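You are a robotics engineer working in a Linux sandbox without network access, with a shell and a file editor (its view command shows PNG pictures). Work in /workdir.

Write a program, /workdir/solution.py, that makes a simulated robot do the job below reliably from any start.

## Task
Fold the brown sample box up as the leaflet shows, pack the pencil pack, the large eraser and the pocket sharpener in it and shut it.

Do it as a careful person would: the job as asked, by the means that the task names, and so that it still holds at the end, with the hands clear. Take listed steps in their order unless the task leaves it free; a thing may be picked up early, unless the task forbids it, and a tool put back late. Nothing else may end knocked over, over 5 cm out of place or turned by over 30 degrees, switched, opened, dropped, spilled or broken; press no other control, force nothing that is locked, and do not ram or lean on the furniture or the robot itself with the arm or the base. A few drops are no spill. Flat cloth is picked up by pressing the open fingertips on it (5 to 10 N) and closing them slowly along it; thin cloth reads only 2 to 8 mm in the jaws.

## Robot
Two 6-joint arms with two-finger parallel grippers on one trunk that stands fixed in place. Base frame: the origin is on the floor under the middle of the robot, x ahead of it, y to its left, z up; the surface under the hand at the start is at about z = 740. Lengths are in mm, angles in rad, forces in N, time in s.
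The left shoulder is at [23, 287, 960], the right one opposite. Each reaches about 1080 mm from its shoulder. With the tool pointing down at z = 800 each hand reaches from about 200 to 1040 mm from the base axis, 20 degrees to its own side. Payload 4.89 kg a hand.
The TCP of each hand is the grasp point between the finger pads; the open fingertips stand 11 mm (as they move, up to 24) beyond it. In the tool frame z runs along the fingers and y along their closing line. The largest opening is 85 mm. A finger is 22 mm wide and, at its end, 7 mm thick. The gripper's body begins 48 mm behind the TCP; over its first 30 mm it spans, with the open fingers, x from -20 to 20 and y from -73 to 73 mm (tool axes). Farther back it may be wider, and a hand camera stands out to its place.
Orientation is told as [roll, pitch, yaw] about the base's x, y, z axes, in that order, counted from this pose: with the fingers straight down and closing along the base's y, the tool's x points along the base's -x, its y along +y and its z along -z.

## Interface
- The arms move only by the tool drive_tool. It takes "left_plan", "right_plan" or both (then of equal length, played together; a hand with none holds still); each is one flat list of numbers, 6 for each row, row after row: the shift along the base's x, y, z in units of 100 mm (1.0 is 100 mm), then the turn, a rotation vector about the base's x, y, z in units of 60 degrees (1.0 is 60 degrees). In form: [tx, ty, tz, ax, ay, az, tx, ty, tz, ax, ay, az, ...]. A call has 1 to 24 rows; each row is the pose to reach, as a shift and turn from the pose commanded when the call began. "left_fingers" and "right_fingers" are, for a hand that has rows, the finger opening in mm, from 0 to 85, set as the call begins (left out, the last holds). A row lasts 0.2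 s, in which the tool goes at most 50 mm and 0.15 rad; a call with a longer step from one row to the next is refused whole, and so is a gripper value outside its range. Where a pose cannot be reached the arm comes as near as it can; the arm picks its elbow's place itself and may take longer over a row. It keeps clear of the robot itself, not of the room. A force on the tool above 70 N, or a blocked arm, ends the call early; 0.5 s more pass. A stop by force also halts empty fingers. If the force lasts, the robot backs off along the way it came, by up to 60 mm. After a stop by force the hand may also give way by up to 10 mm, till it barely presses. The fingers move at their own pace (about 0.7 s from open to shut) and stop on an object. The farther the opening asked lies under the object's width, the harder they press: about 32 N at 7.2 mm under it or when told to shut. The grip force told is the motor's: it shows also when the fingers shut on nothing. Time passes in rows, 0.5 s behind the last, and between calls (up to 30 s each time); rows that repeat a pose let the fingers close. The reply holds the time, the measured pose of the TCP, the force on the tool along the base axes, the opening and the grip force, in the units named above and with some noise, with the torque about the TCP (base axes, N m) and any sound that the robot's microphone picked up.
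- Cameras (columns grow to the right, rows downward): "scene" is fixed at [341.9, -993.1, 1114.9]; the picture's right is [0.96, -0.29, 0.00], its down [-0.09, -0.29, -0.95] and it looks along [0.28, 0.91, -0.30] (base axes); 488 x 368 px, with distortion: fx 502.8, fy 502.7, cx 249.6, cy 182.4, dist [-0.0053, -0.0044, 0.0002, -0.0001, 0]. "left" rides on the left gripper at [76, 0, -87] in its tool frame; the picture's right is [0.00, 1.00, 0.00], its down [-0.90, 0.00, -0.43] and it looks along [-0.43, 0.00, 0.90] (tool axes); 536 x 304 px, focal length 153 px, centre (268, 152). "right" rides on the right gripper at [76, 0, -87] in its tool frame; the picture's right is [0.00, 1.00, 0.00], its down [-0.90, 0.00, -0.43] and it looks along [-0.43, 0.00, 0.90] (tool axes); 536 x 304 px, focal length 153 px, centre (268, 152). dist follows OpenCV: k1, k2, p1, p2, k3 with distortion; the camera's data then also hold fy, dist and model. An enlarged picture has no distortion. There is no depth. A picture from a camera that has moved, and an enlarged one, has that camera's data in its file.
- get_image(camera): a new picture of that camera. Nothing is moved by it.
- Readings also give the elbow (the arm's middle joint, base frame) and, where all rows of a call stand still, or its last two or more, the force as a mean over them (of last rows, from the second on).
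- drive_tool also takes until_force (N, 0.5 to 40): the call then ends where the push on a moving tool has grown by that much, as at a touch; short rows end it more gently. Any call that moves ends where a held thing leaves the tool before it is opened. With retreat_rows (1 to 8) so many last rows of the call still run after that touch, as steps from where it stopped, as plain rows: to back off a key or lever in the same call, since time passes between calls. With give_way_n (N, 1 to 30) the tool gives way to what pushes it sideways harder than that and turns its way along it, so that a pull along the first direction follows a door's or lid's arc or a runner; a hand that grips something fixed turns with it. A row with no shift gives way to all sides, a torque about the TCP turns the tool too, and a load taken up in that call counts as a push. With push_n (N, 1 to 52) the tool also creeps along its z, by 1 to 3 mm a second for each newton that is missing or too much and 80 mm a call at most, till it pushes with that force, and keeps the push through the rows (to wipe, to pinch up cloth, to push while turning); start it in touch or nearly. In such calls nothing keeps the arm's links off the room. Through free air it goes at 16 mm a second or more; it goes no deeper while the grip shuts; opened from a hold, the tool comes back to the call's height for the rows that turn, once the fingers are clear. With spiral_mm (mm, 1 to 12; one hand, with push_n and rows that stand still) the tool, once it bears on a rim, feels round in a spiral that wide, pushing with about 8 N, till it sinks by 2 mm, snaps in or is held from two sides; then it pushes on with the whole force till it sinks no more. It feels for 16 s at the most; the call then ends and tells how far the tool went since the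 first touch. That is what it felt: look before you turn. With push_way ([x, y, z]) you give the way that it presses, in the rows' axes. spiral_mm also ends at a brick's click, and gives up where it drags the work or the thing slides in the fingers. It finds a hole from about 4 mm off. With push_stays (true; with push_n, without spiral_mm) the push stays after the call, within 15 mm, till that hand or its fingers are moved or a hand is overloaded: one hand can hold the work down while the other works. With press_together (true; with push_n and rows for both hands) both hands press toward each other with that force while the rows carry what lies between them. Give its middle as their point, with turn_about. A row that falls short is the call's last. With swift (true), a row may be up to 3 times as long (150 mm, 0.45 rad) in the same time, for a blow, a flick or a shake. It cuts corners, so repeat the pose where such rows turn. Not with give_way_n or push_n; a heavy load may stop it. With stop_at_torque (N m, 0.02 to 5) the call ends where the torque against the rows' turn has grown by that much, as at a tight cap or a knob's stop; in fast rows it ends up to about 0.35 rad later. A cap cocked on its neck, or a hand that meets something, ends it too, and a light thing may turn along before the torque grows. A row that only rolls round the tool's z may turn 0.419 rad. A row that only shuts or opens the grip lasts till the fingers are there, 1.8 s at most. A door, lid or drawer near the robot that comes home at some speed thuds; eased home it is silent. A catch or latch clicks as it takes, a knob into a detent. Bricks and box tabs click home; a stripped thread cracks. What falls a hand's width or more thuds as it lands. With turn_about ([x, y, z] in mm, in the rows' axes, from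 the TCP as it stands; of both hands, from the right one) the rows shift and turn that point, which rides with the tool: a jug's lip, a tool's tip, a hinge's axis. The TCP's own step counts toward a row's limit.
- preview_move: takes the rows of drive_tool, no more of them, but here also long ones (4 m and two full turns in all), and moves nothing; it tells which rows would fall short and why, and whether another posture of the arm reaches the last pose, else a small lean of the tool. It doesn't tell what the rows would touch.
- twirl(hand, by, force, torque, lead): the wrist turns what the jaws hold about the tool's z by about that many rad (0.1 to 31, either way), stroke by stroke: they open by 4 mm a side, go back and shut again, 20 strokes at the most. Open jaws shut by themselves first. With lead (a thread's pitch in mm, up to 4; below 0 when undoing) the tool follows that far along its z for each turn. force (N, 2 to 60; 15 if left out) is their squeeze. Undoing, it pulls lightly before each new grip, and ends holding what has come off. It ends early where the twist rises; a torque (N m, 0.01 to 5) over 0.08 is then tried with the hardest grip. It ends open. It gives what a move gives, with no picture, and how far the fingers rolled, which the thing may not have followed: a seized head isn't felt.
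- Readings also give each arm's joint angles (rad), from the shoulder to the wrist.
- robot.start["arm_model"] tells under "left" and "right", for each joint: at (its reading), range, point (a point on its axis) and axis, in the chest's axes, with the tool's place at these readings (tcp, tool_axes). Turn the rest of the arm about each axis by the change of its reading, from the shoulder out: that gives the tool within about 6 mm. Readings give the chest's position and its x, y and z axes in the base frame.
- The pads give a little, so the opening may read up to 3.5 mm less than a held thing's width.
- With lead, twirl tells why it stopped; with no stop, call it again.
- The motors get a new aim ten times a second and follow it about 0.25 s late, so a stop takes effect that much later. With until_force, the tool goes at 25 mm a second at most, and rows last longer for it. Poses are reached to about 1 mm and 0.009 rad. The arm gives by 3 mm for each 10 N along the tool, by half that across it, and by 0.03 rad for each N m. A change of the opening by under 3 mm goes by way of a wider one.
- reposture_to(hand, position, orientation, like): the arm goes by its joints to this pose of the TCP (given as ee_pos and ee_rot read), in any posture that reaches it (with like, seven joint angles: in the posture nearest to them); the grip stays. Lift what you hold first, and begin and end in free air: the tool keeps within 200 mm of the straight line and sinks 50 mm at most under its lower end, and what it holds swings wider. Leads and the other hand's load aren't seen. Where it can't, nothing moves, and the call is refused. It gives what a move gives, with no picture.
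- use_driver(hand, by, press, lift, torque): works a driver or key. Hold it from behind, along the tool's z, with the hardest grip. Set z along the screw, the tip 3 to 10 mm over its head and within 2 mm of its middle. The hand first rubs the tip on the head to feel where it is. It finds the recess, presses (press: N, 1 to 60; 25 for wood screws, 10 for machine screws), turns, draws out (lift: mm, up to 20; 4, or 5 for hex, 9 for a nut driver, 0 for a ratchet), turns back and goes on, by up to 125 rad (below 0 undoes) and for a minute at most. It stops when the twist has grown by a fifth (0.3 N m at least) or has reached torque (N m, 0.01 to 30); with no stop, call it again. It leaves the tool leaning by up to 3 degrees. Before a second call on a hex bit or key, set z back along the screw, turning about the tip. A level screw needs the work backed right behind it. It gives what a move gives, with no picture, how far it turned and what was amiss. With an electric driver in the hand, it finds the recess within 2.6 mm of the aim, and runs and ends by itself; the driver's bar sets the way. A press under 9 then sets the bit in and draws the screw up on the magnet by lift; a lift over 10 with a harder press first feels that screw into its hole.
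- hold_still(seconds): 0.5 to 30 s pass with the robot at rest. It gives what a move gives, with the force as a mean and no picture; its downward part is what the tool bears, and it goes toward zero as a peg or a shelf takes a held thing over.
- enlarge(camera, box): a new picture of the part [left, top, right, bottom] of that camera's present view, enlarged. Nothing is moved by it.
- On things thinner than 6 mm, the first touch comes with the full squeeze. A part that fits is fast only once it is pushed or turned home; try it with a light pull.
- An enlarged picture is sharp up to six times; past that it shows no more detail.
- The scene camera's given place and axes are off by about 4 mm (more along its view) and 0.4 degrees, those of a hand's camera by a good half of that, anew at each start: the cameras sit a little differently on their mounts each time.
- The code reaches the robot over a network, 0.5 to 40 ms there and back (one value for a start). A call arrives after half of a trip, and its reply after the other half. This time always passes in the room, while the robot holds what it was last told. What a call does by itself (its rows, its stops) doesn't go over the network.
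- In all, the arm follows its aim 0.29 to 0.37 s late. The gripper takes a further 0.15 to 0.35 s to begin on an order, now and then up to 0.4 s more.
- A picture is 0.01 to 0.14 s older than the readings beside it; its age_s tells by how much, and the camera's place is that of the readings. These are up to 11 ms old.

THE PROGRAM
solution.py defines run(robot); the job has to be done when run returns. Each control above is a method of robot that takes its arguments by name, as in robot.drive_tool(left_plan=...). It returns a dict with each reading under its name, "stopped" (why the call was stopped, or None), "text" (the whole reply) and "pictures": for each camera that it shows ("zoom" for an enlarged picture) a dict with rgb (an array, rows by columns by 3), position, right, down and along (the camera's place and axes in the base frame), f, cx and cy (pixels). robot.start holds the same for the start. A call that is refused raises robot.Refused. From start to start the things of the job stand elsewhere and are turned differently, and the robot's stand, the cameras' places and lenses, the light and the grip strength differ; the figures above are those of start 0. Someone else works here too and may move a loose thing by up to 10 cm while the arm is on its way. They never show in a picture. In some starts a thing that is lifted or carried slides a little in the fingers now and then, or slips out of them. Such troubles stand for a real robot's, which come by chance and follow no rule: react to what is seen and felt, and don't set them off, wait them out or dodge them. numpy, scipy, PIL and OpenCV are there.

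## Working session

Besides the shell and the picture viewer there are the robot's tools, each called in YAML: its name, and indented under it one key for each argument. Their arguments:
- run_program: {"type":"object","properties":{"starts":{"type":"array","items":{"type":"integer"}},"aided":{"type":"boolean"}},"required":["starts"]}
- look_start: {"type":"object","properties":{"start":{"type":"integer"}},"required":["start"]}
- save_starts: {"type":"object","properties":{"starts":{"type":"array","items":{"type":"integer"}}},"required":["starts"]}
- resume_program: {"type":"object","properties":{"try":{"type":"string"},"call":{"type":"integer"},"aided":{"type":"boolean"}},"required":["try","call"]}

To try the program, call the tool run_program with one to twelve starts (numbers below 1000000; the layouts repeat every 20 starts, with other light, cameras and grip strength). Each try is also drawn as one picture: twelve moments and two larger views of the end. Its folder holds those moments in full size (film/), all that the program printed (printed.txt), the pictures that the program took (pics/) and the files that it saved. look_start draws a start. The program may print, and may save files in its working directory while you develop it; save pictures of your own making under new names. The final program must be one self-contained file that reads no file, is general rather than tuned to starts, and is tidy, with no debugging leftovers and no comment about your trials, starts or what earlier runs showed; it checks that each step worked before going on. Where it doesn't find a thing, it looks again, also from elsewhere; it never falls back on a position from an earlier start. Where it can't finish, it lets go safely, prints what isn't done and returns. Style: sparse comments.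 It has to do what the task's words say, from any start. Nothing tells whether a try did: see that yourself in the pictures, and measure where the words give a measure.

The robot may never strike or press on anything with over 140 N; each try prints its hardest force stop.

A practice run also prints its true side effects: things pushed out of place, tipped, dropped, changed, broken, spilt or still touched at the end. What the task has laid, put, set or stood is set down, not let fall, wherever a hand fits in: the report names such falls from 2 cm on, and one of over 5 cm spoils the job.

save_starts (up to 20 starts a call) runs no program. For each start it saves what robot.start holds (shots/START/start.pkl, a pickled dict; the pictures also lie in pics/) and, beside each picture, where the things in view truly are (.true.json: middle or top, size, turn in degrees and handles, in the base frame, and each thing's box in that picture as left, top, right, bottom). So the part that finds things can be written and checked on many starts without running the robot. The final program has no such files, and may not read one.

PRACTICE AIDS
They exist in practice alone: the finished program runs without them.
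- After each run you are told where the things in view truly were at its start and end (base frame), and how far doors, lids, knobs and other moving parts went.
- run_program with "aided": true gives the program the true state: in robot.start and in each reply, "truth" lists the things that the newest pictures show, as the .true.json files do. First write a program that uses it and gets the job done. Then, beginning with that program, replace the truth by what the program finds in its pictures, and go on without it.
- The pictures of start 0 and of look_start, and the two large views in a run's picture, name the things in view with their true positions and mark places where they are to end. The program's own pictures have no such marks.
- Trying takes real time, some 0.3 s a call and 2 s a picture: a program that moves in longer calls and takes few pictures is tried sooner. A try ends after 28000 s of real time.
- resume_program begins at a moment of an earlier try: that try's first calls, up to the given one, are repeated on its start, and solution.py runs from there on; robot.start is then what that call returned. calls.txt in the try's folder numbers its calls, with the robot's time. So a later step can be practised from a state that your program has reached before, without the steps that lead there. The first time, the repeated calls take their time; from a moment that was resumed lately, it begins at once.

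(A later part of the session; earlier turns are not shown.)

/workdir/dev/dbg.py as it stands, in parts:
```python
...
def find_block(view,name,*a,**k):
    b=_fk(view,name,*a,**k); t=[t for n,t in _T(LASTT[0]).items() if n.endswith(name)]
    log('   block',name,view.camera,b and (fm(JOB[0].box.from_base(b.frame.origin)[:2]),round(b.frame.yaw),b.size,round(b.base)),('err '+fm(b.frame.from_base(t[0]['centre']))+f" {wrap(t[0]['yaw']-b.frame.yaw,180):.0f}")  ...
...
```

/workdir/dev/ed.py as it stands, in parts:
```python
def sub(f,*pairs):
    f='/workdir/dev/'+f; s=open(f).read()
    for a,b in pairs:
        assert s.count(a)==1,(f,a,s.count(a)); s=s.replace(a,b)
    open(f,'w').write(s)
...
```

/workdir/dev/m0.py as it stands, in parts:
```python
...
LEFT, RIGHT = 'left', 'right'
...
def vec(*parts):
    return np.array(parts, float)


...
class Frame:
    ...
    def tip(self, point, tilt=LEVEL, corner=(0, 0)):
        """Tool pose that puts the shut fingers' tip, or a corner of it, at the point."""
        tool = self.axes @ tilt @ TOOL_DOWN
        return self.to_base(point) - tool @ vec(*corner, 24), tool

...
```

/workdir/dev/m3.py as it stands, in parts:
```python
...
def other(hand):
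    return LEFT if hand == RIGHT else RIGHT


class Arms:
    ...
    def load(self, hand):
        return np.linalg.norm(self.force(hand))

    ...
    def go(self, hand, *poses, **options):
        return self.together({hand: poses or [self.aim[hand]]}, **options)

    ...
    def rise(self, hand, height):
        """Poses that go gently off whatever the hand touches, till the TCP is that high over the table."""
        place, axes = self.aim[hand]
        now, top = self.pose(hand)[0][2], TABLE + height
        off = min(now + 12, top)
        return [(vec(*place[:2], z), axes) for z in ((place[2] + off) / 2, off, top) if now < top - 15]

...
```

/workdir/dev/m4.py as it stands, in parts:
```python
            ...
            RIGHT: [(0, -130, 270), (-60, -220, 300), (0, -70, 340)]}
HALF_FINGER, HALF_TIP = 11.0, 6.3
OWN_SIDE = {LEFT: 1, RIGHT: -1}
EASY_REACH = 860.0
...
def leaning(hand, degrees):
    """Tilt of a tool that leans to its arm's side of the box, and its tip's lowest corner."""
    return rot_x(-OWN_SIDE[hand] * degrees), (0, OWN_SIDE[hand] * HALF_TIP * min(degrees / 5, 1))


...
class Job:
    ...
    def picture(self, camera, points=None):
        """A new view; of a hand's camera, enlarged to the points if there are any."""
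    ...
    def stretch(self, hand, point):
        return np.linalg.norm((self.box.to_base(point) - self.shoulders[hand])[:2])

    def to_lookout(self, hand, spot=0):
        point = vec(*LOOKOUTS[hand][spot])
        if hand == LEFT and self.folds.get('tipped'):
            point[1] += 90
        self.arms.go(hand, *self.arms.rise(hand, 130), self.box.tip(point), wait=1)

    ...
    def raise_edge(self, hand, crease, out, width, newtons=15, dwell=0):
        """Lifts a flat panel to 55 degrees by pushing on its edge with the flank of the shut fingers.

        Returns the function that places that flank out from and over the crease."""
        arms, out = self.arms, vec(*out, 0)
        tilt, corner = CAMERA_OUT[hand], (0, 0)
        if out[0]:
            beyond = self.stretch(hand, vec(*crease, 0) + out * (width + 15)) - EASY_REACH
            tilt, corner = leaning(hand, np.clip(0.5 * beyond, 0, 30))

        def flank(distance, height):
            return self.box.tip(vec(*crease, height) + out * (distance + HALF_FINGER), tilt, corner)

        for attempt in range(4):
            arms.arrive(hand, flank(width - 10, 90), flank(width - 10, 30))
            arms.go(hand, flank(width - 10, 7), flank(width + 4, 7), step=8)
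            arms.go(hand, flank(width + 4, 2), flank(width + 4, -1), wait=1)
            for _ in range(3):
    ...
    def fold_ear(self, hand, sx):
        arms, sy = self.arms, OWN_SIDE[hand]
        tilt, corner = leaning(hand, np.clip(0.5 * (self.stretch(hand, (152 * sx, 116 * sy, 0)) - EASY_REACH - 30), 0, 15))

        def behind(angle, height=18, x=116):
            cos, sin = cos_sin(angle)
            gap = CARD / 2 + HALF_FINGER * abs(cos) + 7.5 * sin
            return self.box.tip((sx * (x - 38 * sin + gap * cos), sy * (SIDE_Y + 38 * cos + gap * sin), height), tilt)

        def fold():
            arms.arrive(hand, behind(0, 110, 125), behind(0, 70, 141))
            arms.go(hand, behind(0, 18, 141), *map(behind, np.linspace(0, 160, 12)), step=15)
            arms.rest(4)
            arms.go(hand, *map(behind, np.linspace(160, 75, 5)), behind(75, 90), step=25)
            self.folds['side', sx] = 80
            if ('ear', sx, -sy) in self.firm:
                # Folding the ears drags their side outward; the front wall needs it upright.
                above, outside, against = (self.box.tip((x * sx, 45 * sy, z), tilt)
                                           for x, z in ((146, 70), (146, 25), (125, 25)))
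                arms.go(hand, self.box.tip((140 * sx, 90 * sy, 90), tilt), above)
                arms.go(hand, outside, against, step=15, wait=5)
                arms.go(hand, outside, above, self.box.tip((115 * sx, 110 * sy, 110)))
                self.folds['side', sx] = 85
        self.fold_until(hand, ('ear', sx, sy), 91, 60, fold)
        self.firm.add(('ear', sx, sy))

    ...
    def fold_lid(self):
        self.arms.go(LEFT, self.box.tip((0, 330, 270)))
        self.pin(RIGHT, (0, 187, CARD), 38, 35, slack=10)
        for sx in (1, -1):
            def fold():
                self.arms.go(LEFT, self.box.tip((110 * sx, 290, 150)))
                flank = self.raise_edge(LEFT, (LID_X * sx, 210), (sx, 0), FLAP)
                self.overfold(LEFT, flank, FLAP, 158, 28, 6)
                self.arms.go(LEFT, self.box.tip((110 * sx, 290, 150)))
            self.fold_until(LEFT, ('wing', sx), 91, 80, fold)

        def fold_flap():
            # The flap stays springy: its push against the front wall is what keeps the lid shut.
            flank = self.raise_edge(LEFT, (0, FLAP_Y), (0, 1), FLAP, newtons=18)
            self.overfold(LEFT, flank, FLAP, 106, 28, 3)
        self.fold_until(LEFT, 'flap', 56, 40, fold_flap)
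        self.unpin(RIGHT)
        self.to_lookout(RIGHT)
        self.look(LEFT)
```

```bash
cd /workdir; cat dev/m5.py; cat dev/dbg.py; cat dev/x.py
```

```text
    # ------------------------------------------------------------ packing

    def base_at(self, x, y):
        """Height of what a thing lying there rests on: the box's floor, its lid or the table."""
        along, across, _ = self.box.from_base((x, y, TABLE))
        if abs(along) > SIDE_X or not -WALL_Y < across < FLAP_Y:
            return 0.0
        return CARD + max(across - WALL_Y, 0) * np.tan(np.radians(self.folds['back']))

    def spot(self, hand, name, near):
        """The thing as this hand's camera sees it close to where it should be, or None."""
        view = self.picture(hand, near.corners(35))
        return find_block(view, name, near.frame.origin, 0.5 * near.size[0] + 40, self.base_at, tumbled=True)

    def search(self, hand, name):
        """Looks for the thing in the present view, then from the lookouts, then with the other cameras."""
        for camera, spot in ((hand, None), (hand, 0), (hand, 1), (other(hand), 0), ('scene', None), (hand, 2)):
            if spot is not None:
                self.to_lookout(camera, spot)
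            block = find_block(self.picture(camera), name, self.box.origin, 850, self.base_at, tumbled=True)
            if block:
                return block
        raise Stuck(f'the {name} is not found')

    def choose_grip(self, hand, name, block):
        """(frame with x along the jaws' faces, width, shift along the thing) with the most room around."""
        card = self.card()
        obstacles = [a + (b - a) * share for slab in slabs_of(card)
                     for a, b in zip(slab, np.roll(slab, 1, 0)) for share in np.linspace(0, 1, 12)]
        for neighbour in (thing for key, thing in self.things.items() if thing and key != name):
            corners = neighbour.corners()[1::2][[0, 1, 3, 2]]
            obstacles += [a + (b - a) * share for a, b in zip(corners, np.roll(corners, 1, 0))
                          for share in np.linspace(0, 1, 12)]
        length, width, _ = block.size
        usual, options = (-20 if hand == LEFT else 20), []
        grips = [(0, width, 0)] + [(0, width, side * min(length / 2 - 14, 20)) for side in (-1, 1)]
        for quarter, span, along in grips + [(90, length, 0)] * (length < 70):
            yaw = usual + wrap(block.frame.yaw + quarter - usual, 180)
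            frame = Frame(*block.frame.to_base((along, 0, 0))[:2], yaw)
            x, y, z = (frame.from_base(obstacles) - (block.base + 2) * UP).T
            wide = span / 2 + 7 + np.interp(z, (5, 9, 35, 45, 58, 75), (7, 12, 13, 27, 39, 45))
            room = np.maximum(np.abs(x) - np.interp(z, (35, 75), (11, 18)), np.abs(y) - wide)[z > 2]
            options.append((min(room.min(), 5) - 0.05 * abs(along) - 0.02 * quarter, frame, span))
        return max(options, key=lambda option: option[0])[1:]

    def pick(self, hand, name):
        """Grips the thing and lifts it a little. Returns the thing as it lay and the grip's frame and width."""
        arms, block = self.arms, self.things[name]
        for _ in range(6):
            block = block or self.search(hand, name)
            frame, width = self.choose_grip(hand, name, block)
            arms.lift(hand, 150)
            arms.arrive(hand, frame.tip((0, 0, 190)), frame.tip((0, 0, 135)), fingers=85, wait=1)
            block = self.spot(hand, name, block)
            if not block:
                continue
            frame, width = self.choose_grip(hand, name, block)
            arms.arrive(hand, frame.tip((0, 0, 125)), fingers=width + 14)
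            arms.go(hand, frame.tip((0, 0, block.base + 70)), step=15, wait=1, until_force=6)
            again = self.spot(hand, name, block)
            if again and again.distance(block) > 6:
                block = again
                continue
            low = block.base + 2.5 + tip_reach(width) - 24
            arms.go(hand, frame.tip((0, 0, low)), step=5, until_force=6)
            if frame.tip_of(arms.pose(hand))[2] < low + 6:
                arms.go(hand, fingers=0, wait=5)
                arms.go(hand, frame.tip((0, 0, low + 14)), step=5, wait=1)
                if abs(arms.opening(hand) - width + 1.5) < 5:
                    return block, frame, width
                arms.go(hand, frame.tip((0, 0, low + 1)), step=5)
                arms.go(hand, fingers=min(width + 14, 85), wait=4)
            arms.go(hand, frame.tip((0, 0, 135)), step=15)
        raise Stuck(f'the {name} cannot be gripped')

    def carry(self, hand, name, goal):
        """Takes the thing to its place in the box and sets it down, unless it slips on the way."""
        arms = self.arms
        block, grip, width = self.pick(hand, name)
        offset, turned = grip.from_base(block.frame.origin), block.frame.yaw - grip.yaw
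        offset[1] = 0
        usual = -60 if hand == LEFT else 20
        yaw = usual + wrap(self.box.yaw + goal[2] - turned - usual, 180)

        def over_goal():
            return Frame(*(self.box.to_base((*goal[:2], 0)) - rot_z(yaw) @ offset)[:2], yaw)

        def held():
            return arms.opening(hand) > width - 7

        hang = 2.5 + tip_reach(width) - 24
        high = hang + max(self.card()[:, 2].max() - TABLE + 15 if hand == LEFT else 0, 68)
        for frame, height in ((grip, high), (over_goal(), high), (over_goal(), hang + 45)):
            arms.go(hand, frame.tip((0, 0, height)), step=20, wait=1)
            if not held():
                return
        now = over_goal()
        expected = Block(*now.to_base(offset)[:2], yaw + turned, block.size, 45)
        seen = find_block(self.picture(hand, expected.corners(25)), name, expected.frame.origin, 60, lambda x, y: 45)
        if seen and abs(now.from_base(seen.frame.origin)[1]) < 6:
            offset[0] = np.clip(now.from_base(seen.frame.origin)[0], offset[0] - 25, offset[0] + 25)
        arms.go(hand, over_goal().tip((0, 0, hang + 40)))
        arms.go(hand, over_goal().tip((0, 0, hang + CARD - 4)), step=4, until_force=4)
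        arms.go(hand, fingers=width + 10, wait=4)

    def inside(self, block):
        """Whether it lies on the floor, out of the way of the lid's wings and flap."""
        corners = self.box.from_base(block.corners())
        return np.abs(corners[:, 0]).max() < 106 and -66 < corners[:, 1].min() and corners[:, 1].max() < 76

    def pack(self, name, hand, goal):
        for _ in range(5):
            self.carry(hand, name, goal)
            arms, size = self.arms, THINGS[name][1]
            arms.shift(hand, 40 * UP, step=10)
            arms.lift(hand, 160)
            arms.go(hand, fingers=85, wait=2)
            expected = Block(*self.box.to_base((*goal[:2], 0))[:2], self.box.yaw + goal[2], size, CARD)
            block = self.spot(hand, name, expected) or self.search(hand, name)
            self.things[name] = block
            self.look(hand)
            if self.inside(block):
                return
        raise Stuck(f'the {name} is not in its place')

    # ------------------------------------------------------------ shutting

    def shut(self):
        arms = self.arms

        def pusher(y, z, lean):
            return self.box.tip((0, y, z), rot_x(-lean) @ CAMERA_OUT[LEFT], (-HALF_FINGER, 0))

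        def tucker(y, z):
            return self.box.tip((0, y, z), CAMERA_OUT[RIGHT], (-HALF_FINGER, 0))

        def under_end(back):
            cos, sin = cos_sin(20)
            return pusher(*(lid_point(back, 0, LID + CARD / 2) - 18 * vec(sin, cos)), 20)

        arms.together({hand: [arms.aim[hand]] for hand in HANDS}, fingers=0, wait=3)
        self.pin(RIGHT, (0, -77.5, 51), 60, 18, slack=4)
        back = self.folds['back']
        place, axes = under_end(back)
        behind = place + self.box.axes @ vec(0, 20, 0)
        arms.arrive(LEFT, (behind + self.box.axes @ vec(0, 30, 110), axes), (behind, axes))
        arms.go(LEFT, *map(under_end, np.linspace(back, 70, 6)), step=12)
        for back, lid, along, lean in ((80, 0, 120, 20), (88, 2, 100, 20), (90, 10, 90, 20), (90, 20, 80, 20),
                                       (90, 32, 70, 15), (90, 45, 60, 10), (90, 55, 50, 5), (90, 65, 42, 0)):
            if not arms.go(LEFT, pusher(*lid_point(back, lid, along), lean), step=8) or arms.load(LEFT) > 25:
                raise Stuck('the lid catches on the box')

        place, axes = arms.aim[RIGHT]
        arms.go(RIGHT, (place + 10 * UP, axes), self.box.tip((0, -125, 65), rot_x(60)), tucker(-125, 80), tucker(-102, 82))
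        arms.go(RIGHT, *[tucker(y, z) for y, z in ((-92, 72), (-85, 65), (-77, 60), (-70, 56.5))], step=4)
        for lid, gap in ((69, 0), (73, -1), (76, -2), (79, -2)):
            arms.go(LEFT, pusher(*lid_point(90, lid, 42, gap), 0), step=4)
        arms.go(RIGHT, tucker(-80, 58), tucker(-110, 75), step=5)
        arms.go(LEFT, *[pusher(*lid_point(90, lid, 42, -1.5), 0) for lid in (83, 87)], step=3)

        arms.go(RIGHT, tucker(-63, 80))
        arms.go(RIGHT, tucker(-63, 44), step=4, until_force=12)
        arms.press(RIGHT, -UP, 30, most=3)
        arms.lift(LEFT, 130)
        arms.rest(4)
        self.unpin(RIGHT)
        self.to_lookout(RIGHT)
        self.folds.update(back=90, lid=90, flap=90)
        if not self.shows(self.look(LEFT), 'lid', 90):
            raise Stuck('the lid does not stay shut')

    def let_go(self):
        for hand in HANDS:
            self.arms.lift(hand, 200)


def run(robot):
    job = Job(robot)
    steps = [('finding the box', job.find_box),
             ('folding the sides', job.fold_sides),
             ('folding the ears', job.fold_ears),
             ('folding and locking the front wall', job.fold_front),
             ('folding the back wall', job.fold_back),
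             ("folding the lid's wings and flap", job.fold_lid),
             ('packing the pencil pack', lambda: job.pack('pencil pack', RIGHT, (0, 42, 0))),
             ('packing the eraser', lambda: job.pack('eraser', LEFT, (-52, -22, 90))),
             ('packing the sharpener', lambda: job.pack('sharpener', LEFT, (14, -22, 90))),
             ('shutting the lid', job.shut)]
    for number, (_, step) in enumerate(steps):
        try:
            step()
        except (Stuck, robot.Refused) as trouble:
            print(f'Stopped: {trouble}. Not done:', '; '.join(name for name, _ in steps[number:]))
            break
    job.let_go()


# ================= development only
import sys, pickle, traceback
LOG=open('log.txt','w'); LOOKS=[]; NCALL=[0]; JOB=[None]; LASTT=[[]]
def log(*a): print(*a,file=LOG,flush=True)
def fm(v,d=1): return ','.join(f'{x:.{d}f}' for x in v)
def _T(rep): return {t['name'].replace('brown sample box ',''):t for t in rep.get('truth',[]) or []}
def _short(n): return ''.join(w[0] for w in n.split()) if n!='lid' else n
_prev={}
def _angs(rep,full=False):
    T=_T(rep); out=[]; J=JOB[0]; b=T.get('brown sample box')
    if b and J and J.box:
        t=np.arcsin(np.clip((b['centre'][2]-741.4)/81.6,0,1)) if b['tilt']>2 else 0
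        c=vec(*b['centre'])-rot_z(b['yaw'])@vec(0,81.6*(1-np.cos(t)),0)
        d=J.box.from_base(c); out.append(f"B{d[0]:+.1f},{d[1]:+.1f},{wrap(b['yaw']-J.box.yaw,180):+.1f}"+(f"/{b['tilt']}" if b['tilt'] else ''))
    for n,t in sorted(T.items()):
        if 'now' in t and (abs(t['now']-_prev.get(n,0))>1.2 or (full and abs(t['now'])>1)):
            out.append(f"{_short(n)}={t['now']:.0f}"); _prev[n]=t['now']
    return ' '.join(out)
def _where():
    f=sys._getframe(2); names=[]
    while f:
        if f.f_code.co_name not in ('go','together','shift','call','__getattr__','<lambda>','run','<module>','take','w','_together','_look','fold_until','step_w') and f.f_code.co_filename==_where.__code__.co_filename: names.append(f'{f.f_code.co_name}:{f.f_lineno}')
        f=f.f_back
    return '<'.join(names[:2])
class Spy:
    def __init__(s,r): s._r=r; s.start=r.start; s.Refused=r.Refused
    def __getattr__(s,k):
        def call(**a):
            NCALL[0]+=1; rep=getattr(s._r,k)(**a); LASTT[0]=rep; return rep
        return call
_tg=Arms.together
def _together(s,ways,*a,**k):
    r=_tg(s,ways,*a,**k); J=JOB[0]; F=J.box or Frame(0,0,0); L=s.reading
    hs=[h for h in HANDS if h in ways or s.load(h)>3]
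    log(f"#{NCALL[0]} t{L['time']:.0f}",_where(),'STOP' if L['stopped'] else '',*[f"{h[0].upper() if h in ways else h[0]}({fm(F.tip_of(s.pose(h)))})F({fm(s.force(h)@F.axes,0)})"+(f"w{s.opening(h):.1f}" if 3<s.opening(h)<84 else '') for h in hs],_angs(L),
        *[l[:170] for l in L['text'].split('\n') if not l.startswith(('left_','right_','time','chest','stopped','left joints','right joints'))],(str(L['stopped'])[:50] if L['stopped'] and 'until_force' not in k else ''))
    return r
Arms.together=_together
_pic=Job.picture
def _picture(s,camera,points=None):
    v=_pic(s,camera,points); rep=LASTT[0]
    LOOKS.append(dict(call=NCALL[0],where=_where(),camera=camera,pic=dict(rep['pictures']['zoom']),mount=v.mount,tint=v.tint,folds=dict(s.folds),box=s.box and (s.box.x,s.box.y,s.box.yaw),truth=rep.get('truth'),
        poses={h:(s.arms.pose(h),s.arms.opening(h)) for h in HANDS}))
    return v
Job.picture=_picture
_fb=fit_box
def fit_box(views,frame,folds,loose=(),calibrate=()):
    r=_fb(views,frame,folds,loose,calibrate); d=frame.from_base(r[0].origin)
    log(f'   fit #{NCALL[0]} share {r[2]:.2f} moved {d[0]:.1f},{d[1]:.1f},{r[0].yaw-frame.yaw:.1f}',*[f"{''.join(map(str,k)) if isinstance(k,tuple) else k}:{r[1][k]:.0f}" for k in loose]); return r
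_lk=Job.look
def _look(s,hand):
    v=_lk(s,hand); log('   look',hand,_angs(LASTT[0],True)); return v
Job.look=_look
_fs=fold_seen
def fold_seen(view,frame,folds,name,angles):
    r=_fs(view,frame,folds,name,angles); log('   seen',name,r); return r
_fk=find_block
def find_block(view,name,*a,**k):
    b=_fk(view,name,*a,**k); t=[t for n,t in _T(LASTT[0]).items() if n.endswith(name)]
    log('   block',name,view.camera,b and (fm(JOB[0].box.from_base(b.frame.origin)[:2]),round(b.frame.yaw),b.size,round(b.base)),('err '+fm(b.frame.from_base(t[0]['centre']))+f" {wrap(t[0]['yaw']-b.frame.yaw,180):.0f}") if t and b else (t and t[0]['centre'])); return b
def _state(J):
    bl=lambda b: b and (b.frame.x,b.frame.y,b.frame.yaw,b.size,b.base)
    return dict(box=J.box and (J.box.x,J.box.y,J.box.yaw),folds=J.folds,mounts=J.mounts,tints=J.tints,things={k:bl(b) for k,b in J.things.items()},aim=J.arms.aim,
        lens={k:{n:(x if n!='rgb' else x.shape) for n,x in p.items()} for k,p in START[0]['pictures'].items()},first=J.first_poses,firm=J.firm,model=START[0]['arm_model'],call=NCALL[0])
START=[None]; STEPN=[0]; DEPTH=[0]
def _stepwrap(name):
    f=getattr(Job,name)
    def step_w(s,*a,**k):
        if DEPTH[0]: return f(s,*a,**k)
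        STEPN[0]+=1
        if STEPN[0]<FROM: return
        if STEPN[0]>UPTO: raise Stuck('dev stop')
        pickle.dump(_state(s),open(f'state{STEPN[0]}.pkl','wb')); log(f'=== step {STEPN[0]} {name} {a[:1]} call {NCALL[0]}')
        DEPTH[0]+=1
        try: return f(s,*a,**k)
        except Exception as e:
            log('FAIL',repr(e)); log(traceback.format_exc()[-700:]); raise
        finally: DEPTH[0]-=1; pickle.dump(LOOKS,open('looks.pkl','wb'))
    setattr(Job,name,step_w)
for _n in ('find_box','fold_sides','fold_ears','fold_front','fold_back','fold_lid','pack','shut'): _stepwrap(_n)
_init=Job.__init__
def _jinit(s,robot):
    JOB[0]=s; s.box=None
    if STATE:
        S=pickle.loads(STATE); robot.start=dict(robot.start,arm_model=S['model'],pictures={k:dict(p,rgb=np.zeros(p['rgb'],np.uint8)) for k,p in S['lens'].items()})
    START[0]=robot.start; _init(s,robot)
    if STATE:
        s.box=Frame(*S['box']); s.folds=S['folds']; s.mounts=S['mounts']; s.tints=S['tints']; s.arms.aim=S['aim']; s.first_poses=S['first']; s.firm=S['firm']; NCALL[0]=S['call']
        s.things={k:b and Block(*b) for k,b in S['things'].items()}
Job.__init__=_jinit
_run=run
def run(robot):
    _run(Spy(robot)); log('END',_angs(LASTT[0],True))
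FRS={0: (554, -138, -26), 1: (626, -71, 24), 2: (649, -95, 15), 3: (484, 117, -1), 4: (650, -115, 36), 5: (582, -106, -2), 6: (465, 18, -13), 7: (725, -123, 5), 8: (493, -74, -4), 9: (594, -208, 22), 10: (598, -125, -5), 11: (705, -56, 22), 12: (591, -70, 10), 13: (591, -110, -3), 14: (605, -81, -4), 15: (581, 89, -15), 16: (591, -147, 11), 17: (562, 1, -8), 18: (609, -36, 20), 19: (713, -54, 5)}
def run(robot):
    J=Job(robot); A=J.arms; out=open('log.txt','w')
    for n,f in FRS.items():
        F=J.box=Frame(*f); W=J.side_hand(); H=other(W); o=OWN_SIDE[W]; T=F.tip
        pin=lambda h,p,l:T(p,*leaning(h,l))
        lean=np.clip(0.5*(J.stretch(W,(176,15*o,0))-EASY_REACH),0,30); tl=leaning(W,lean)
        fing=lambda y,z,l,c:T((ROLL_X,y,z),rot_x(-l)@CAMERA_OUT[RIGHT],(-11*c,0))
        pres=lambda y,z:T((85,y,z),rot_x(-30)@CAMERA_OUT[LEFT])
        push=lambda y,z,l:T((0,y,z),rot_x(-l)@CAMERA_OUT[LEFT],(-11,0)); tuck=lambda y,z:T((0,y,z),CAMERA_OUT[RIGHT],(-11,0))
        ears=lambda h:[T((x,OWN_SIDE[h]*y,z)) for x,y,z in ((137,116,110),(153,116,70),(90,47,18),(146,45,70),(115,130,130),(-137,116,110),(-153,116,18),(-90,47,18),(-146,45,70))]
        K={'sides':(H,pin(H,(0,-20*o,0),35),[T((115,130*o,130)),T((162,15*o,90),*tl),T((177,15*o,0),*tl),T((97,15*o,20),*tl),T((115,130*o,130)),T((-115,130*o,130)),T((-177,15*o,0)),T((-97,15*o,20))]),
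           'ears1':(H,pin(H,(0,-20*o,0),35),ears(W)),'ears2':(W,pin(W,(0,40*o,0),35),ears(H)),
           'rim':(LEFT,pin(LEFT,(ROLL_X,-133,0),48),[T(LOOKOUTS[RIGHT][0]),fing(-210,150,0,1),fing(-171,90,0,1),fing(-181,0,0,1),fing(-160,37,0,1)]),
           'roll':(LEFT,pin(LEFT,(ROLL_X,58,0),40),[fing(-184,4,0,1),fing(-56,86,0,1),fing(-51,48,32,1),fing(-51,37,38,1),fing(-62,38,35,-1),fing(-76,9,6,-1)]),
           'lock':(RIGHT,fing(-76,3,6,-1),[pin(LEFT,(ROLL_X,58,106),40),T((40,90,130),rot_x(-35)@rot_z(-45)),pres(20,115),pres(-76,90),pres(-76,45)]),
           'lock2':(LEFT,pres(20,115),[fing(-76,3,6,-1),fing(-66,95,6,-1)]),
           'tip':(LEFT,pin(LEFT,(0,118,0),45),[tuck(-83,20),tuck(-22,131),tuck(95,167)]),
           'wings':(RIGHT,pin(RIGHT,(0,187,0),38),[T((0,330,270)),T((110,290,150)),T((150,210,90)),T((164,210,0)),T((95,210,14)),T((110,290,150)),T((-110,290,150)),T((-164,210,0)),T((-95,210,14)),T((-110,290,150)),T((0,335,90),CAMERA_OUT[LEFT]),T((0,288,28),CAMERA_OUT[LEFT])]),
           'shut':(RIGHT,pin(RIGHT,(0,-77.5,51),60),[push(300,22,20),push(150,175,20),push(44,69,0)]),
           'tuck':(LEFT,push(44,69,0),[T((0,-125,65),rot_x(60)),tuck(-125,80),tuck(-102,82),tuck(-70,56),tuck(-63,80),tuck(-63,50)]),
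           'place':(RIGHT,T(LOOKOUTS[RIGHT][0]),[T((14,-22,110),CAMERA_OUT[LEFT]),T((14,-22,5),CAMERA_OUT[LEFT]),T((-52,-22,140),CAMERA_OUT[LEFT])])}
        print(n,f,W,round(lean),file=out)
        for k,(h,hp,way) in K.items():
            w=other(h); P={h:[hp]*(len(way)+1),w:[T((0,260*OWN_SIDE[w],250))]+way}; a={}
            for g in HANDS:
                p,R=A.aim[g]; a[g+'_plan']=[float(v) for q,Q in P[g] for v in (*(q-p)/100,*rotation_vector(Q@R.T)/(np.pi/3))]
            try: t=robot.preview_move(**a)['text']
            except robot.Refused as e: t='REFUSED '+str(e)
            if t.strip()!='every row is in reach': print('   ',k,t.replace('\n',' | ')[:330],file=out)
```

```bash
cd /workdir; cat dev/m1.py dev/m2.py; cat dev/ed.py dev/L; ls runs | tail -5
```

```text
# ---------------------------------------------------------------- seeing the box

MOUNT_SPREAD = vec(2.0, 2.0, 3.0, 0.004, 0.004, 0.004)


class View:
    """A picture with its camera. `mount` corrects the camera's told place and axes.

    Colours are taken relative to the table's `tint`, which drops the light's colour cast."""

    def __init__(self, picture, camera, mount=np.zeros(6), tint=None):
        self.camera, self.mount = camera, mount
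        self.told_place = np.array(picture['position'], float)
        self.told_axes = np.array([picture[k] for k in ('right', 'down', 'along')], float).T
        self.focus, self.centre = picture['f'], vec(picture['cx'], picture['cy'])
        rgb = cv2.GaussianBlur(np.asarray(picture['rgb'], np.float32), (0, 0), 0.7)
        red, green, blue = np.moveaxis(rgb + 4, 2, 0)
        self.shape, self.light, self.brown = red.shape, rgb.sum(2), red - blue
        colour = np.log(np.dstack([red / blue, red / green]))
        if tint is None:
            grey = (self.light > 150) & (np.abs(colour).max(2) < 0.3)
            tint = np.percentile(colour[grey], 20, axis=0) if grey.sum() > 500 else np.zeros(2)
        self.tint = tint
        self.warmth, self.redness = np.moveaxis(colour - tint, 2, 0)
        self.card = ((self.warmth > 0.52) & (self.light > 60) & (self.redness > 0.15)
                     & (self.redness < 0.5 * self.warmth + 0.06))
        self.clear = np.ones(self.shape, bool)

    def place(self):
        return self.told_place + self.told_axes @ self.mount[:3]

    def project(self, points, mount=None):
        """Pixels and depths of points in the base frame."""
        mount = self.mount if mount is None else mount
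        local = ((points - self.told_place) @ self.told_axes - mount[:3]) @ turn(mount[3:])
        depth = np.maximum(local[..., 2:], 5.0)
        return self.centre - 0.5 + self.focus * local[..., :2] / depth, local[..., 2]

    def on_plane(self, pixels, height):
        rays = np.c_[(np.asarray(pixels, float) + 0.5 - self.centre) / self.focus, np.ones(len(pixels))]
        rays = rays @ (self.told_axes @ turn(self.mount[3:])).T
        return self.place() + rays * ((TABLE + height - self.place()[2]) / np.minimum(rays[:, 2:], -1e-3))

    def paint(self, solids):
        mask = np.zeros(self.shape, np.uint8)
        for solid in solids:
            pixels, depth = self.project(solid)
            if depth.max() > 5:
                hull = cv2.convexHull(np.round(np.clip(pixels, -3e4, 3e4) * 16).astype(np.int32))
                cv2.fillConvexPoly(mask, hull, 1, shift=4)
        return mask > 0

    def hide(self, solids):
        self.clear &= ~self.paint(solids)

    def sample(self, image, pixels):
        grid = pixels.astype(np.float32)
        return cv2.remap(image.astype(np.float32), grid[..., 0], grid[..., 1], cv2.INTER_LINEAR)


def hand_solids(pose, opening, own):
    """Convex pieces that cover a gripper and, unless it carries the camera, its wrist."""
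    gap = opening / 2
    if own:
        parts = [[(min(26, tip_reach(opening) + 3), 13, side * (gap - 1), side * (gap + 10)),
                  (0, 14, side * (gap - 1), side * (gap + 16)), (-22, 20, side * (gap - 8), side * (gap + 26)),
                  (-50, 24, 0, side * 75), (-70, 40, 0, side * 75)] for side in (-1, 1)]
    else:
        parts = [[(z, x, -y, y) for z, x, y in (
            (29, 17, gap + 14), (-10, 19, gap + 20), (-50, 28, 74), (-80, 48, 74),
            (-90, 105, 74), (-150, 105, 74), (-170, 70, 70), (-380, 130, 130))]]
    solids = []
    for levels in parts:
        rings = [[(sx * x, y, z) for sx in (-1, 1) for y in ys] for z, x, *ys in levels]
        solids += [pose[0] + np.array(a + b, float) @ pose[1].T for a, b in zip(rings, rings[1:])]
    return solids


def search_box(views, folds):
    """Rough place of the box, by matching its plan to the card seen anywhere on the table."""
    cell, radius = 5.0, 80
    xs, ys = np.arange(-100, 1350, cell), np.arange(-1050, 1050, cell)
    grid = np.stack([*np.meshgrid(xs, ys), np.full((len(ys), len(xs)), TABLE + CARD)], -1)
    votes = np.zeros(grid.shape[:2], np.float32)
    for view in views:
        pixels, depth = view.project(grid)
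        votes += view.sample((2.0 * view.card - 1) * view.clear, pixels) * (depth > 50)
    votes = np.clip(votes, -1, 1)
    corners, best = card_corners(folds), (-np.inf, None)
    for yaw in range(-90, 91, 3):
        plan = np.zeros((2 * radius + 1,) * 2, np.uint8)
        for slab in slabs_of((corners @ rot_z(yaw).T)[:, :2] / cell + radius):
            cv2.fillConvexPoly(plan, cv2.convexHull(np.round(slab).astype(np.int32)), 1)
        pattern = 2.0 * plan - cv2.dilate(plan, np.ones((11, 11)))
        score = cv2.matchTemplate(votes, pattern.astype(np.float32), cv2.TM_CCORR) / np.abs(pattern).sum()
        _, top, _, (i, j) = cv2.minMaxLoc(score)
        if top > best[0]:
            best = top, Frame(xs[i + radius], ys[j + radius], yaw)
    return best[1] if best[0] > 0.3 else None


def outline_points(view, corners):
    """Points on the card's expected silhouette: two corner numbers, a share, pixel and normal."""
    pixels, depth = view.project(corners)
    rows = []
    for start, end in zip(SLAB_STARTS, SLAB_STARTS[1:]):
        if depth[start:end].min() < 20:
            continue
        hull = start + cv2.convexHull(pixels[start:end].astype(np.float32), returnPoints=False).ravel()
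        for a, b in zip(hull, np.roll(hull, -1)):
            along = pixels[b] - pixels[a]
            length, count = np.linalg.norm(along), int(np.linalg.norm(corners[b] - corners[a]) / 5)
            if length > 5:
                rows += [(a, b, share, along[1] / length, -along[0] / length)
                         for share in (np.arange(count) + 1) / (count + 1)]
    rows = np.array(rows).reshape(-1, 5)
    a, b, share, normal = rows[:, 0].astype(int), rows[:, 1].astype(int), rows[:, 2:3], rows[:, 3:]
    at, _ = view.project(corners[a] * (1 - share) + corners[b] * share)
    if len(rows):
        probes = at[:, None] + normal[:, None] * vec(-4, 0, 2, 5)[:, None]
        keep = view.sample(view.paint(slabs_of(corners)), probes)[:, 2:].max(1) < 0.3
        keep &= view.sample(view.clear, probes).min(1) > 0.99
        return a[keep], b[keep], share[keep], at[keep], normal[keep]
    return a, b, share, at, normal


def edge_offsets(view, at, normal, reach):
    """How far along each normal the card really ends, in pixels; nan where no edge shows."""
    steps = np.arange(-reach - 3, reach + 3.1, 0.5)
    probes = at[:, None] + normal[:, None] * steps[:, None]
    card, brown = view.sample(view.card, probes) > 0.5, view.sample(view.brown, probes)
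    clear = view.sample(view.clear, probes) > 0.99
    offsets = np.full(len(at), np.nan)
    for n in range(len(at)):
        ends = [k for k in np.flatnonzero(card[n, :-1] & ~card[n, 1:])
                if 6 <= k < len(steps) - 7 and card[n, k - 3:k].all()
                and not card[n, k + 1:k + 5].any() and clear[n, k + 6]]
        if ends:
            k = min(ends, key=lambda k: abs(steps[k]))
            fall = np.maximum(-np.diff(brown[n, k - 5:k + 6]), 0) ** 2
            offsets[n] = fall @ (steps[k - 5:k + 5] + 0.25) / max(fall.sum(), 1e-6)
    return offsets


def fit_box(views, frame, folds, loose=(), calibrate=()):
    """Fits the box's place, the loose folds and the named cameras' mounts to the card's edges.

    Returns the place, the folds and the share of the expected outline that was found."""
    spread = np.r_[30, 30, 10, [6.0] * len(loose), np.tile(MOUNT_SPREAD, len(calibrate))]
    guess = np.r_[frame.x, frame.y, frame.yaw, [folds[name] for name in loose], np.zeros(6 * len(calibrate))]

    def unpack(values):
        mounts = dict(zip(calibrate, values[3 + len(loose):].reshape(-1, 6)))
        return Frame(*values[:3]), {**folds, **dict(zip(loose, values[3:]))}, mounts

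    def misses(values, edges, scale):
        place, angles, mounts = unpack(values)
        corners, errors = place.to_base(card_corners(angles)), []
        for view, a, b, share, found, normal in edges:
            at, _ = view.project(corners[a] * (1 - share) + corners[b] * share, mounts.get(view.camera))
            errors.append(((at - found) * normal).sum(1))
        errors = np.concatenate(errors) / scale
        return np.r_[np.sign(errors) * np.sqrt(np.log1p(errors ** 2)), (values - guess) / spread]

    values = guess
    for reach, scale in ((16, 4.0), (8, 1.5), (4, 0.8)):
        place, angles, mounts = unpack(values)
        corners, edges, expected = place.to_base(card_corners(angles)), [], 0
        for view in views:
            view.mount = mounts.get(view.camera, view.mount)
            a, b, share, at, normal = outline_points(view, corners)
            if len(a):
                offsets = edge_offsets(view, at, normal, reach)
                seen = np.isfinite(offsets)
                found = at + normal * offsets[:, None]
                edges.append((view, a[seen], b[seen], share[seen], found[seen], normal[seen]))
                expected += len(a)
        count = sum(len(edge[1]) for edge in edges)
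        if count < 25:
            return frame, folds, 0.0
        values = least_squares(misses, values, args=(edges, scale), x_scale=spread, max_nfev=25).x
    place, angles, mounts = unpack(values)
    for view in views:
        view.mount = mounts.get(view.camera, view.mount)
    return place, angles, (np.abs(misses(values, edges, scale)[:count]) < 1.4).sum() / expected


def fold_seen(view, frame, folds, name, angles):
    """Those of the angles that agree with the silhouette about as well as the best one."""
    wrong = []
    for angle in angles:
        shape = view.paint(slabs_of(frame.to_base(card_corners({**folds, name: angle}))))
        wrong.append(((shape != view.card) & view.clear).sum())
    wrong = np.array(wrong) - min(wrong)
    return [angle for angle, count in zip(angles, wrong) if count <= max(0.1 * wrong.max(), 30)]


# ---------------------------------------------------------------- seeing the things

THINGS = {'pencil pack': ('red', (195, 47, 17)),
          'eraser': ('green', (68, 31, 17)),
          'sharpener': ('blue', (48, 32, 18))}


class Block:
    """One of the things as a cuboid: its place, its size as it lies and its underside's height."""

    def __init__(self, x, y, yaw, size, base=0.0):
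        self.frame, self.size, self.base = Frame(x, y, yaw), size, base

    def corners(self, margin=0.0):
        length, width, height = self.size
        return self.frame.to_base([(sx * (length / 2 + margin), sy * (width / 2 + margin), self.base + z)
                                   for sx in (-1, 1) for sy in (-1, 1) for z in (0, height)])

    def distance(self, other):
        return np.linalg.norm(self.frame.origin - other.frame.origin)


def colour_masks(view):
    lit, warmth, redness = view.light > 45, view.warmth, view.redness
    return {'red': lit & (redness > 0.3) & (redness > 0.5 * warmth + 0.12),
            'green': lit & (warmth > -0.12) & (redness < 0.48 * warmth - 0.16),
            'blue': lit & (warmth < -0.18)}


def fit_block(view, masks, colour, start):
    """Moves the block over the pixels that look like the thing. Returns it with a quality."""
    score = np.where((view.warmth > 0.17) & ~view.card, 0.6, -1.0)
    score[view.light < 0.4 * np.median(view.light[view.paint([start.corners(50)])])] = 0.0
    for name, mask in masks.items():
        score[mask] = 1.0 if name == colour else -1.0
    score *= view.clear

    def placed(values):
        return Block(*values, start.size, start.base)

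    def cover(values):
        return score[view.paint([placed(values).corners()])].sum()

    values = max((vec(start.frame.x, start.frame.y, yaw) for yaw in range(0, 180, 15)), key=cover)
    best = cover(values)
    for step in (8, 4, 2, 1, 0.5):
        for _ in range(12):
            moves = np.vstack([rot_z(values[2]).T, -rot_z(values[2]).T]) * step
            trial = max(values + moves, key=cover)
            if cover(trial) <= best:
                break
            values, best = trial, cover(trial)
    block = placed(values)
    inside = view.paint([block.corners()])
    ring = view.paint([block.corners(14)]) & ~view.paint([block.corners(4)]) & view.clear
    pixels, _ = view.project(block.corners())
    whole = cv2.contourArea(cv2.convexHull(pixels.astype(np.float32)))
    shown = (inside & view.clear).sum()
    if shown < max(0.5 * whole, 25) or not ring.any():
        return block, 0.0
    return block, best / shown - 2 * masks[colour][ring].mean()


def find_block(view, name, near, within, base_at=lambda x, y: 0.0, tumbled=False):
    """The best match for the named thing within a distance of a place, or None."""
    colour, (length, width, height) = THINGS[name]
    sizes = [(length, width, height)] + [(length, height, width)] * tumbled
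    masks = colour_masks(view)
    blobs = cv2.morphologyEx((masks[colour] & view.clear).astype(np.uint8), cv2.MORPH_CLOSE, np.ones((5, 5)))
    best = 0.5, None
    for outline in cv2.findContours(blobs, cv2.RETR_EXTERNAL, cv2.CHAIN_APPROX_NONE)[0]:
        pixels = outline[:, 0]
        base = 0.0
        for _ in range(2):
            plan = view.on_plane(pixels, base + height)[:, :2].astype(np.float32)
            (x, y), sides, _ = cv2.minAreaRect(plan)
            base = base_at(x, y)
        if (len(pixels) < 8 or np.hypot(x - near[0], y - near[1]) > within
                or not 0.06 * length * width < sides[0] * sides[1] < 3 * length * width):
            continue
        for size in sizes:
            block, quality = fit_block(view, masks, colour, Block(x, y, 0, size, base))
            if quality > best[0]:
                best = quality + 0.05, block
    return best[1]


def sub(f,*pairs):
    f='/workdir/dev/'+f; s=open(f).read()
    for a,b in pairs:
        assert s.count(a)==1,(f,a,s.count(a)); s=s.replace(a,b)
    open(f,'w').write(s)
def between(f,a,b,new):
    f='/workdir/dev/'+f; s=open(f).read(); i=s.index(a); j=s.index(b,i) if b else len(s); open(f,'w').write(s[:i]+new+s[j:])
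#!/bin/bash
W=${1:-200}; d=$(ls -d /workdir/runs/* | tail -1); f=$(find $d -name log.txt); cat $f | sed "s| stops so.*||" | cut -c1-${1:-200}
040_start5
040_start6
040_start7
041_start7
042_start0
```

```bash
cd /workdir; python3 - <<'E'
import json,glob,numpy as np
for n in range(20):
    T={}
    for f in glob.glob(f'shots/{n}/pics/*.true.json')+glob.glob(f'shots/{n}/*.true.json'):
        d=json.load(open(f)); d=d if isinstance(d,list) else d.get('things',d)
        for t in d: T[t['name']]=t
    s=''
    for k,t in T.items():
        if 'brown sample box ' in k: continue
        c=t.get('centre') or t.get('top'); s+=f" {k.split()[-1]}({c[0]:.0f},{c[1]:.0f},{t.get('yaw',0):.0f})"
    print(n,s)
E
```

```text
0  box(554,-138,-26) pack(634,-451,51) eraser(681,202,160) sharpener(596,320,-20)
1  box(626,-71,24) pack(685,-405,-9) eraser(755,338,166) sharpener(607,298,-49)
2  box(649,-95,15) pack(735,-382,-60) eraser(714,289,-96) sharpener(889,319,-155)
3  box(484,117,-1) pack(521,-281,-64) eraser(353,507,-98) sharpener(422,539,161) leaflet(790,59,-93) t-shirt(459,743,0)
4  box(650,-115,36) pack(646,-436,-131) eraser(559,291,-149) sharpener(851,256,-124)
5  box(582,-106,-2) pack(663,-465,130) eraser(676,293,-175) sharpener(885,298,27)
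6  box(465,18,-13) pack(594,-262,8) eraser(379,391,76) sharpener(645,411,-29)
7  box(725,-123,5) pack(653,-441,50) eraser(688,312,-36) sharpener(793,320,-4)
8  box(493,-74,-4) pack(582,-442,-177) eraser(358,270,-50) sharpener(532,366,10)
9  box(595,-208,22) pack(619,-516,125) eraser(505,227,0) sharpener(672,182,-167)
10  box(598,-125,-5) pack(710,-486,62) eraser(752,233,129) sharpener(474,263,-106)
11  box(705,-56,22) pack(699,-368,-169) eraser(552,289,-175) sharpener(647,370,93)
12  box(591,-71,10) pack(818,-377,23) eraser(792,254,-87) sharpener(571,343,102)
13  box(591,-110,-3) pack(549,-446,-71) eraser(765,337,19) sharpener(823,262,12)
14  box(605,-81,-4) pack(791,-378,56) eraser(654,331,150) sharpener(718,409,-174)
15  box(581,89,-15) pack(575,-313,36) eraser(436,435,-168) sharpener(650,533,177) t-shirt(509,743,0)
16  box(591,-147,11) pack(669,-435,-102) eraser(559,276,126) sharpener(661,259,-175)
17  box(562,1,-8) pack(548,-368,-6) eraser(387,268,-108) sharpener(708,373,-161)
18  box(609,-36,20) pack(692,-385,153) eraser(728,267,71) sharpener(494,348,-141)
19  box(713,-54,5) pack(704,-328,7) eraser(802,428,7) sharpener(576,322,-148)
```

```bash
cd /workdir/dev; python3 - <<'E'
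from ed import sub
sub('m4.py',
("""    def to_lookout(self, hand, spot=0):
""","""    def reaching(self, hand, point, most):
        \"\"\"The lean toward its arm that a hand needs for a far point.\"\"\"
        return leaning(hand, np.clip(0.5 * (self.stretch(hand, point) - EASY_REACH), 0, most))

    def park(self, hand):
        self.arms.go(hand, *self.arms.rise(hand, 130), self.box.tip(PARKING[hand]))

    def to_lookout(self, hand, spot=0):
"""),
("""            beyond = self.stretch(hand, vec(*crease, 0) + out * (width + 15)) - EASY_REACH
            tilt, corner = leaning(hand, np.clip(0.5 * beyond, 0, 30))
""","""            tilt, corner = self.reaching(hand, vec(*crease, 0) + out * (width + 15), 30)
"""),
("""        tilt, corner = leaning(hand, np.clip(0.5 * (self.stretch(hand, (152 * sx, 116 * sy, 0)) - EASY_REACH - 30), 0, 15))
""","""        tilt, _ = self.reaching(hand, (122 * sx, 116 * sy, 0), 15)
"""),
("""                above, outside, against = (self.box.tip((x * sx, 45 * sy, z), tilt)
                                           for x, z in ((146, 70), (146, 25), (125, 25)))
                arms.go(hand, self.box.tip((140 * sx, 90 * sy, 90), tilt), above)
""","""                lean, _ = self.reaching(hand, (146 * sx, 45 * sy, 0), 30)
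                above, outside, against = (self.box.tip((x * sx, 45 * sy, z), lean)
                                           for x, z in ((146, 70), (146, 25), (125, 25)))
                arms.go(hand, self.box.tip((140 * sx, 90 * sy, 90), lean), above)
"""),
("""HALF_FINGER, HALF_TIP""","""PARKING = {LEFT: (-40, 380, 270), RIGHT: (-40, -330, 270)}
HALF_FINGER, HALF_TIP"""),
("""        self.arms.go(LEFT, self.box.tip((0, 330, 270)))
""","""        self.park(LEFT)
"""))
sub('m5.py',
("""            if spot is not None:
                self.to_lookout(camera, spot)
            block = find_block(self.picture(camera), name, self.box.origin, 850, self.base_at, tumbled=True)
""","""            if spot is not None:
                self.park(other(camera))
                self.to_lookout(camera, spot)
            block = find_block(self.picture(camera), name, self.box.origin, 850, self.base_at, tumbled=True)
            if camera == other(hand):
                self.park(camera)
"""),
("""        for _ in range(5):
            self.carry""","""        self.park(other(hand))
        for _ in range(5):
            self.carry"""))
E
cd ..; dev/B
```

```text
(no output)
```

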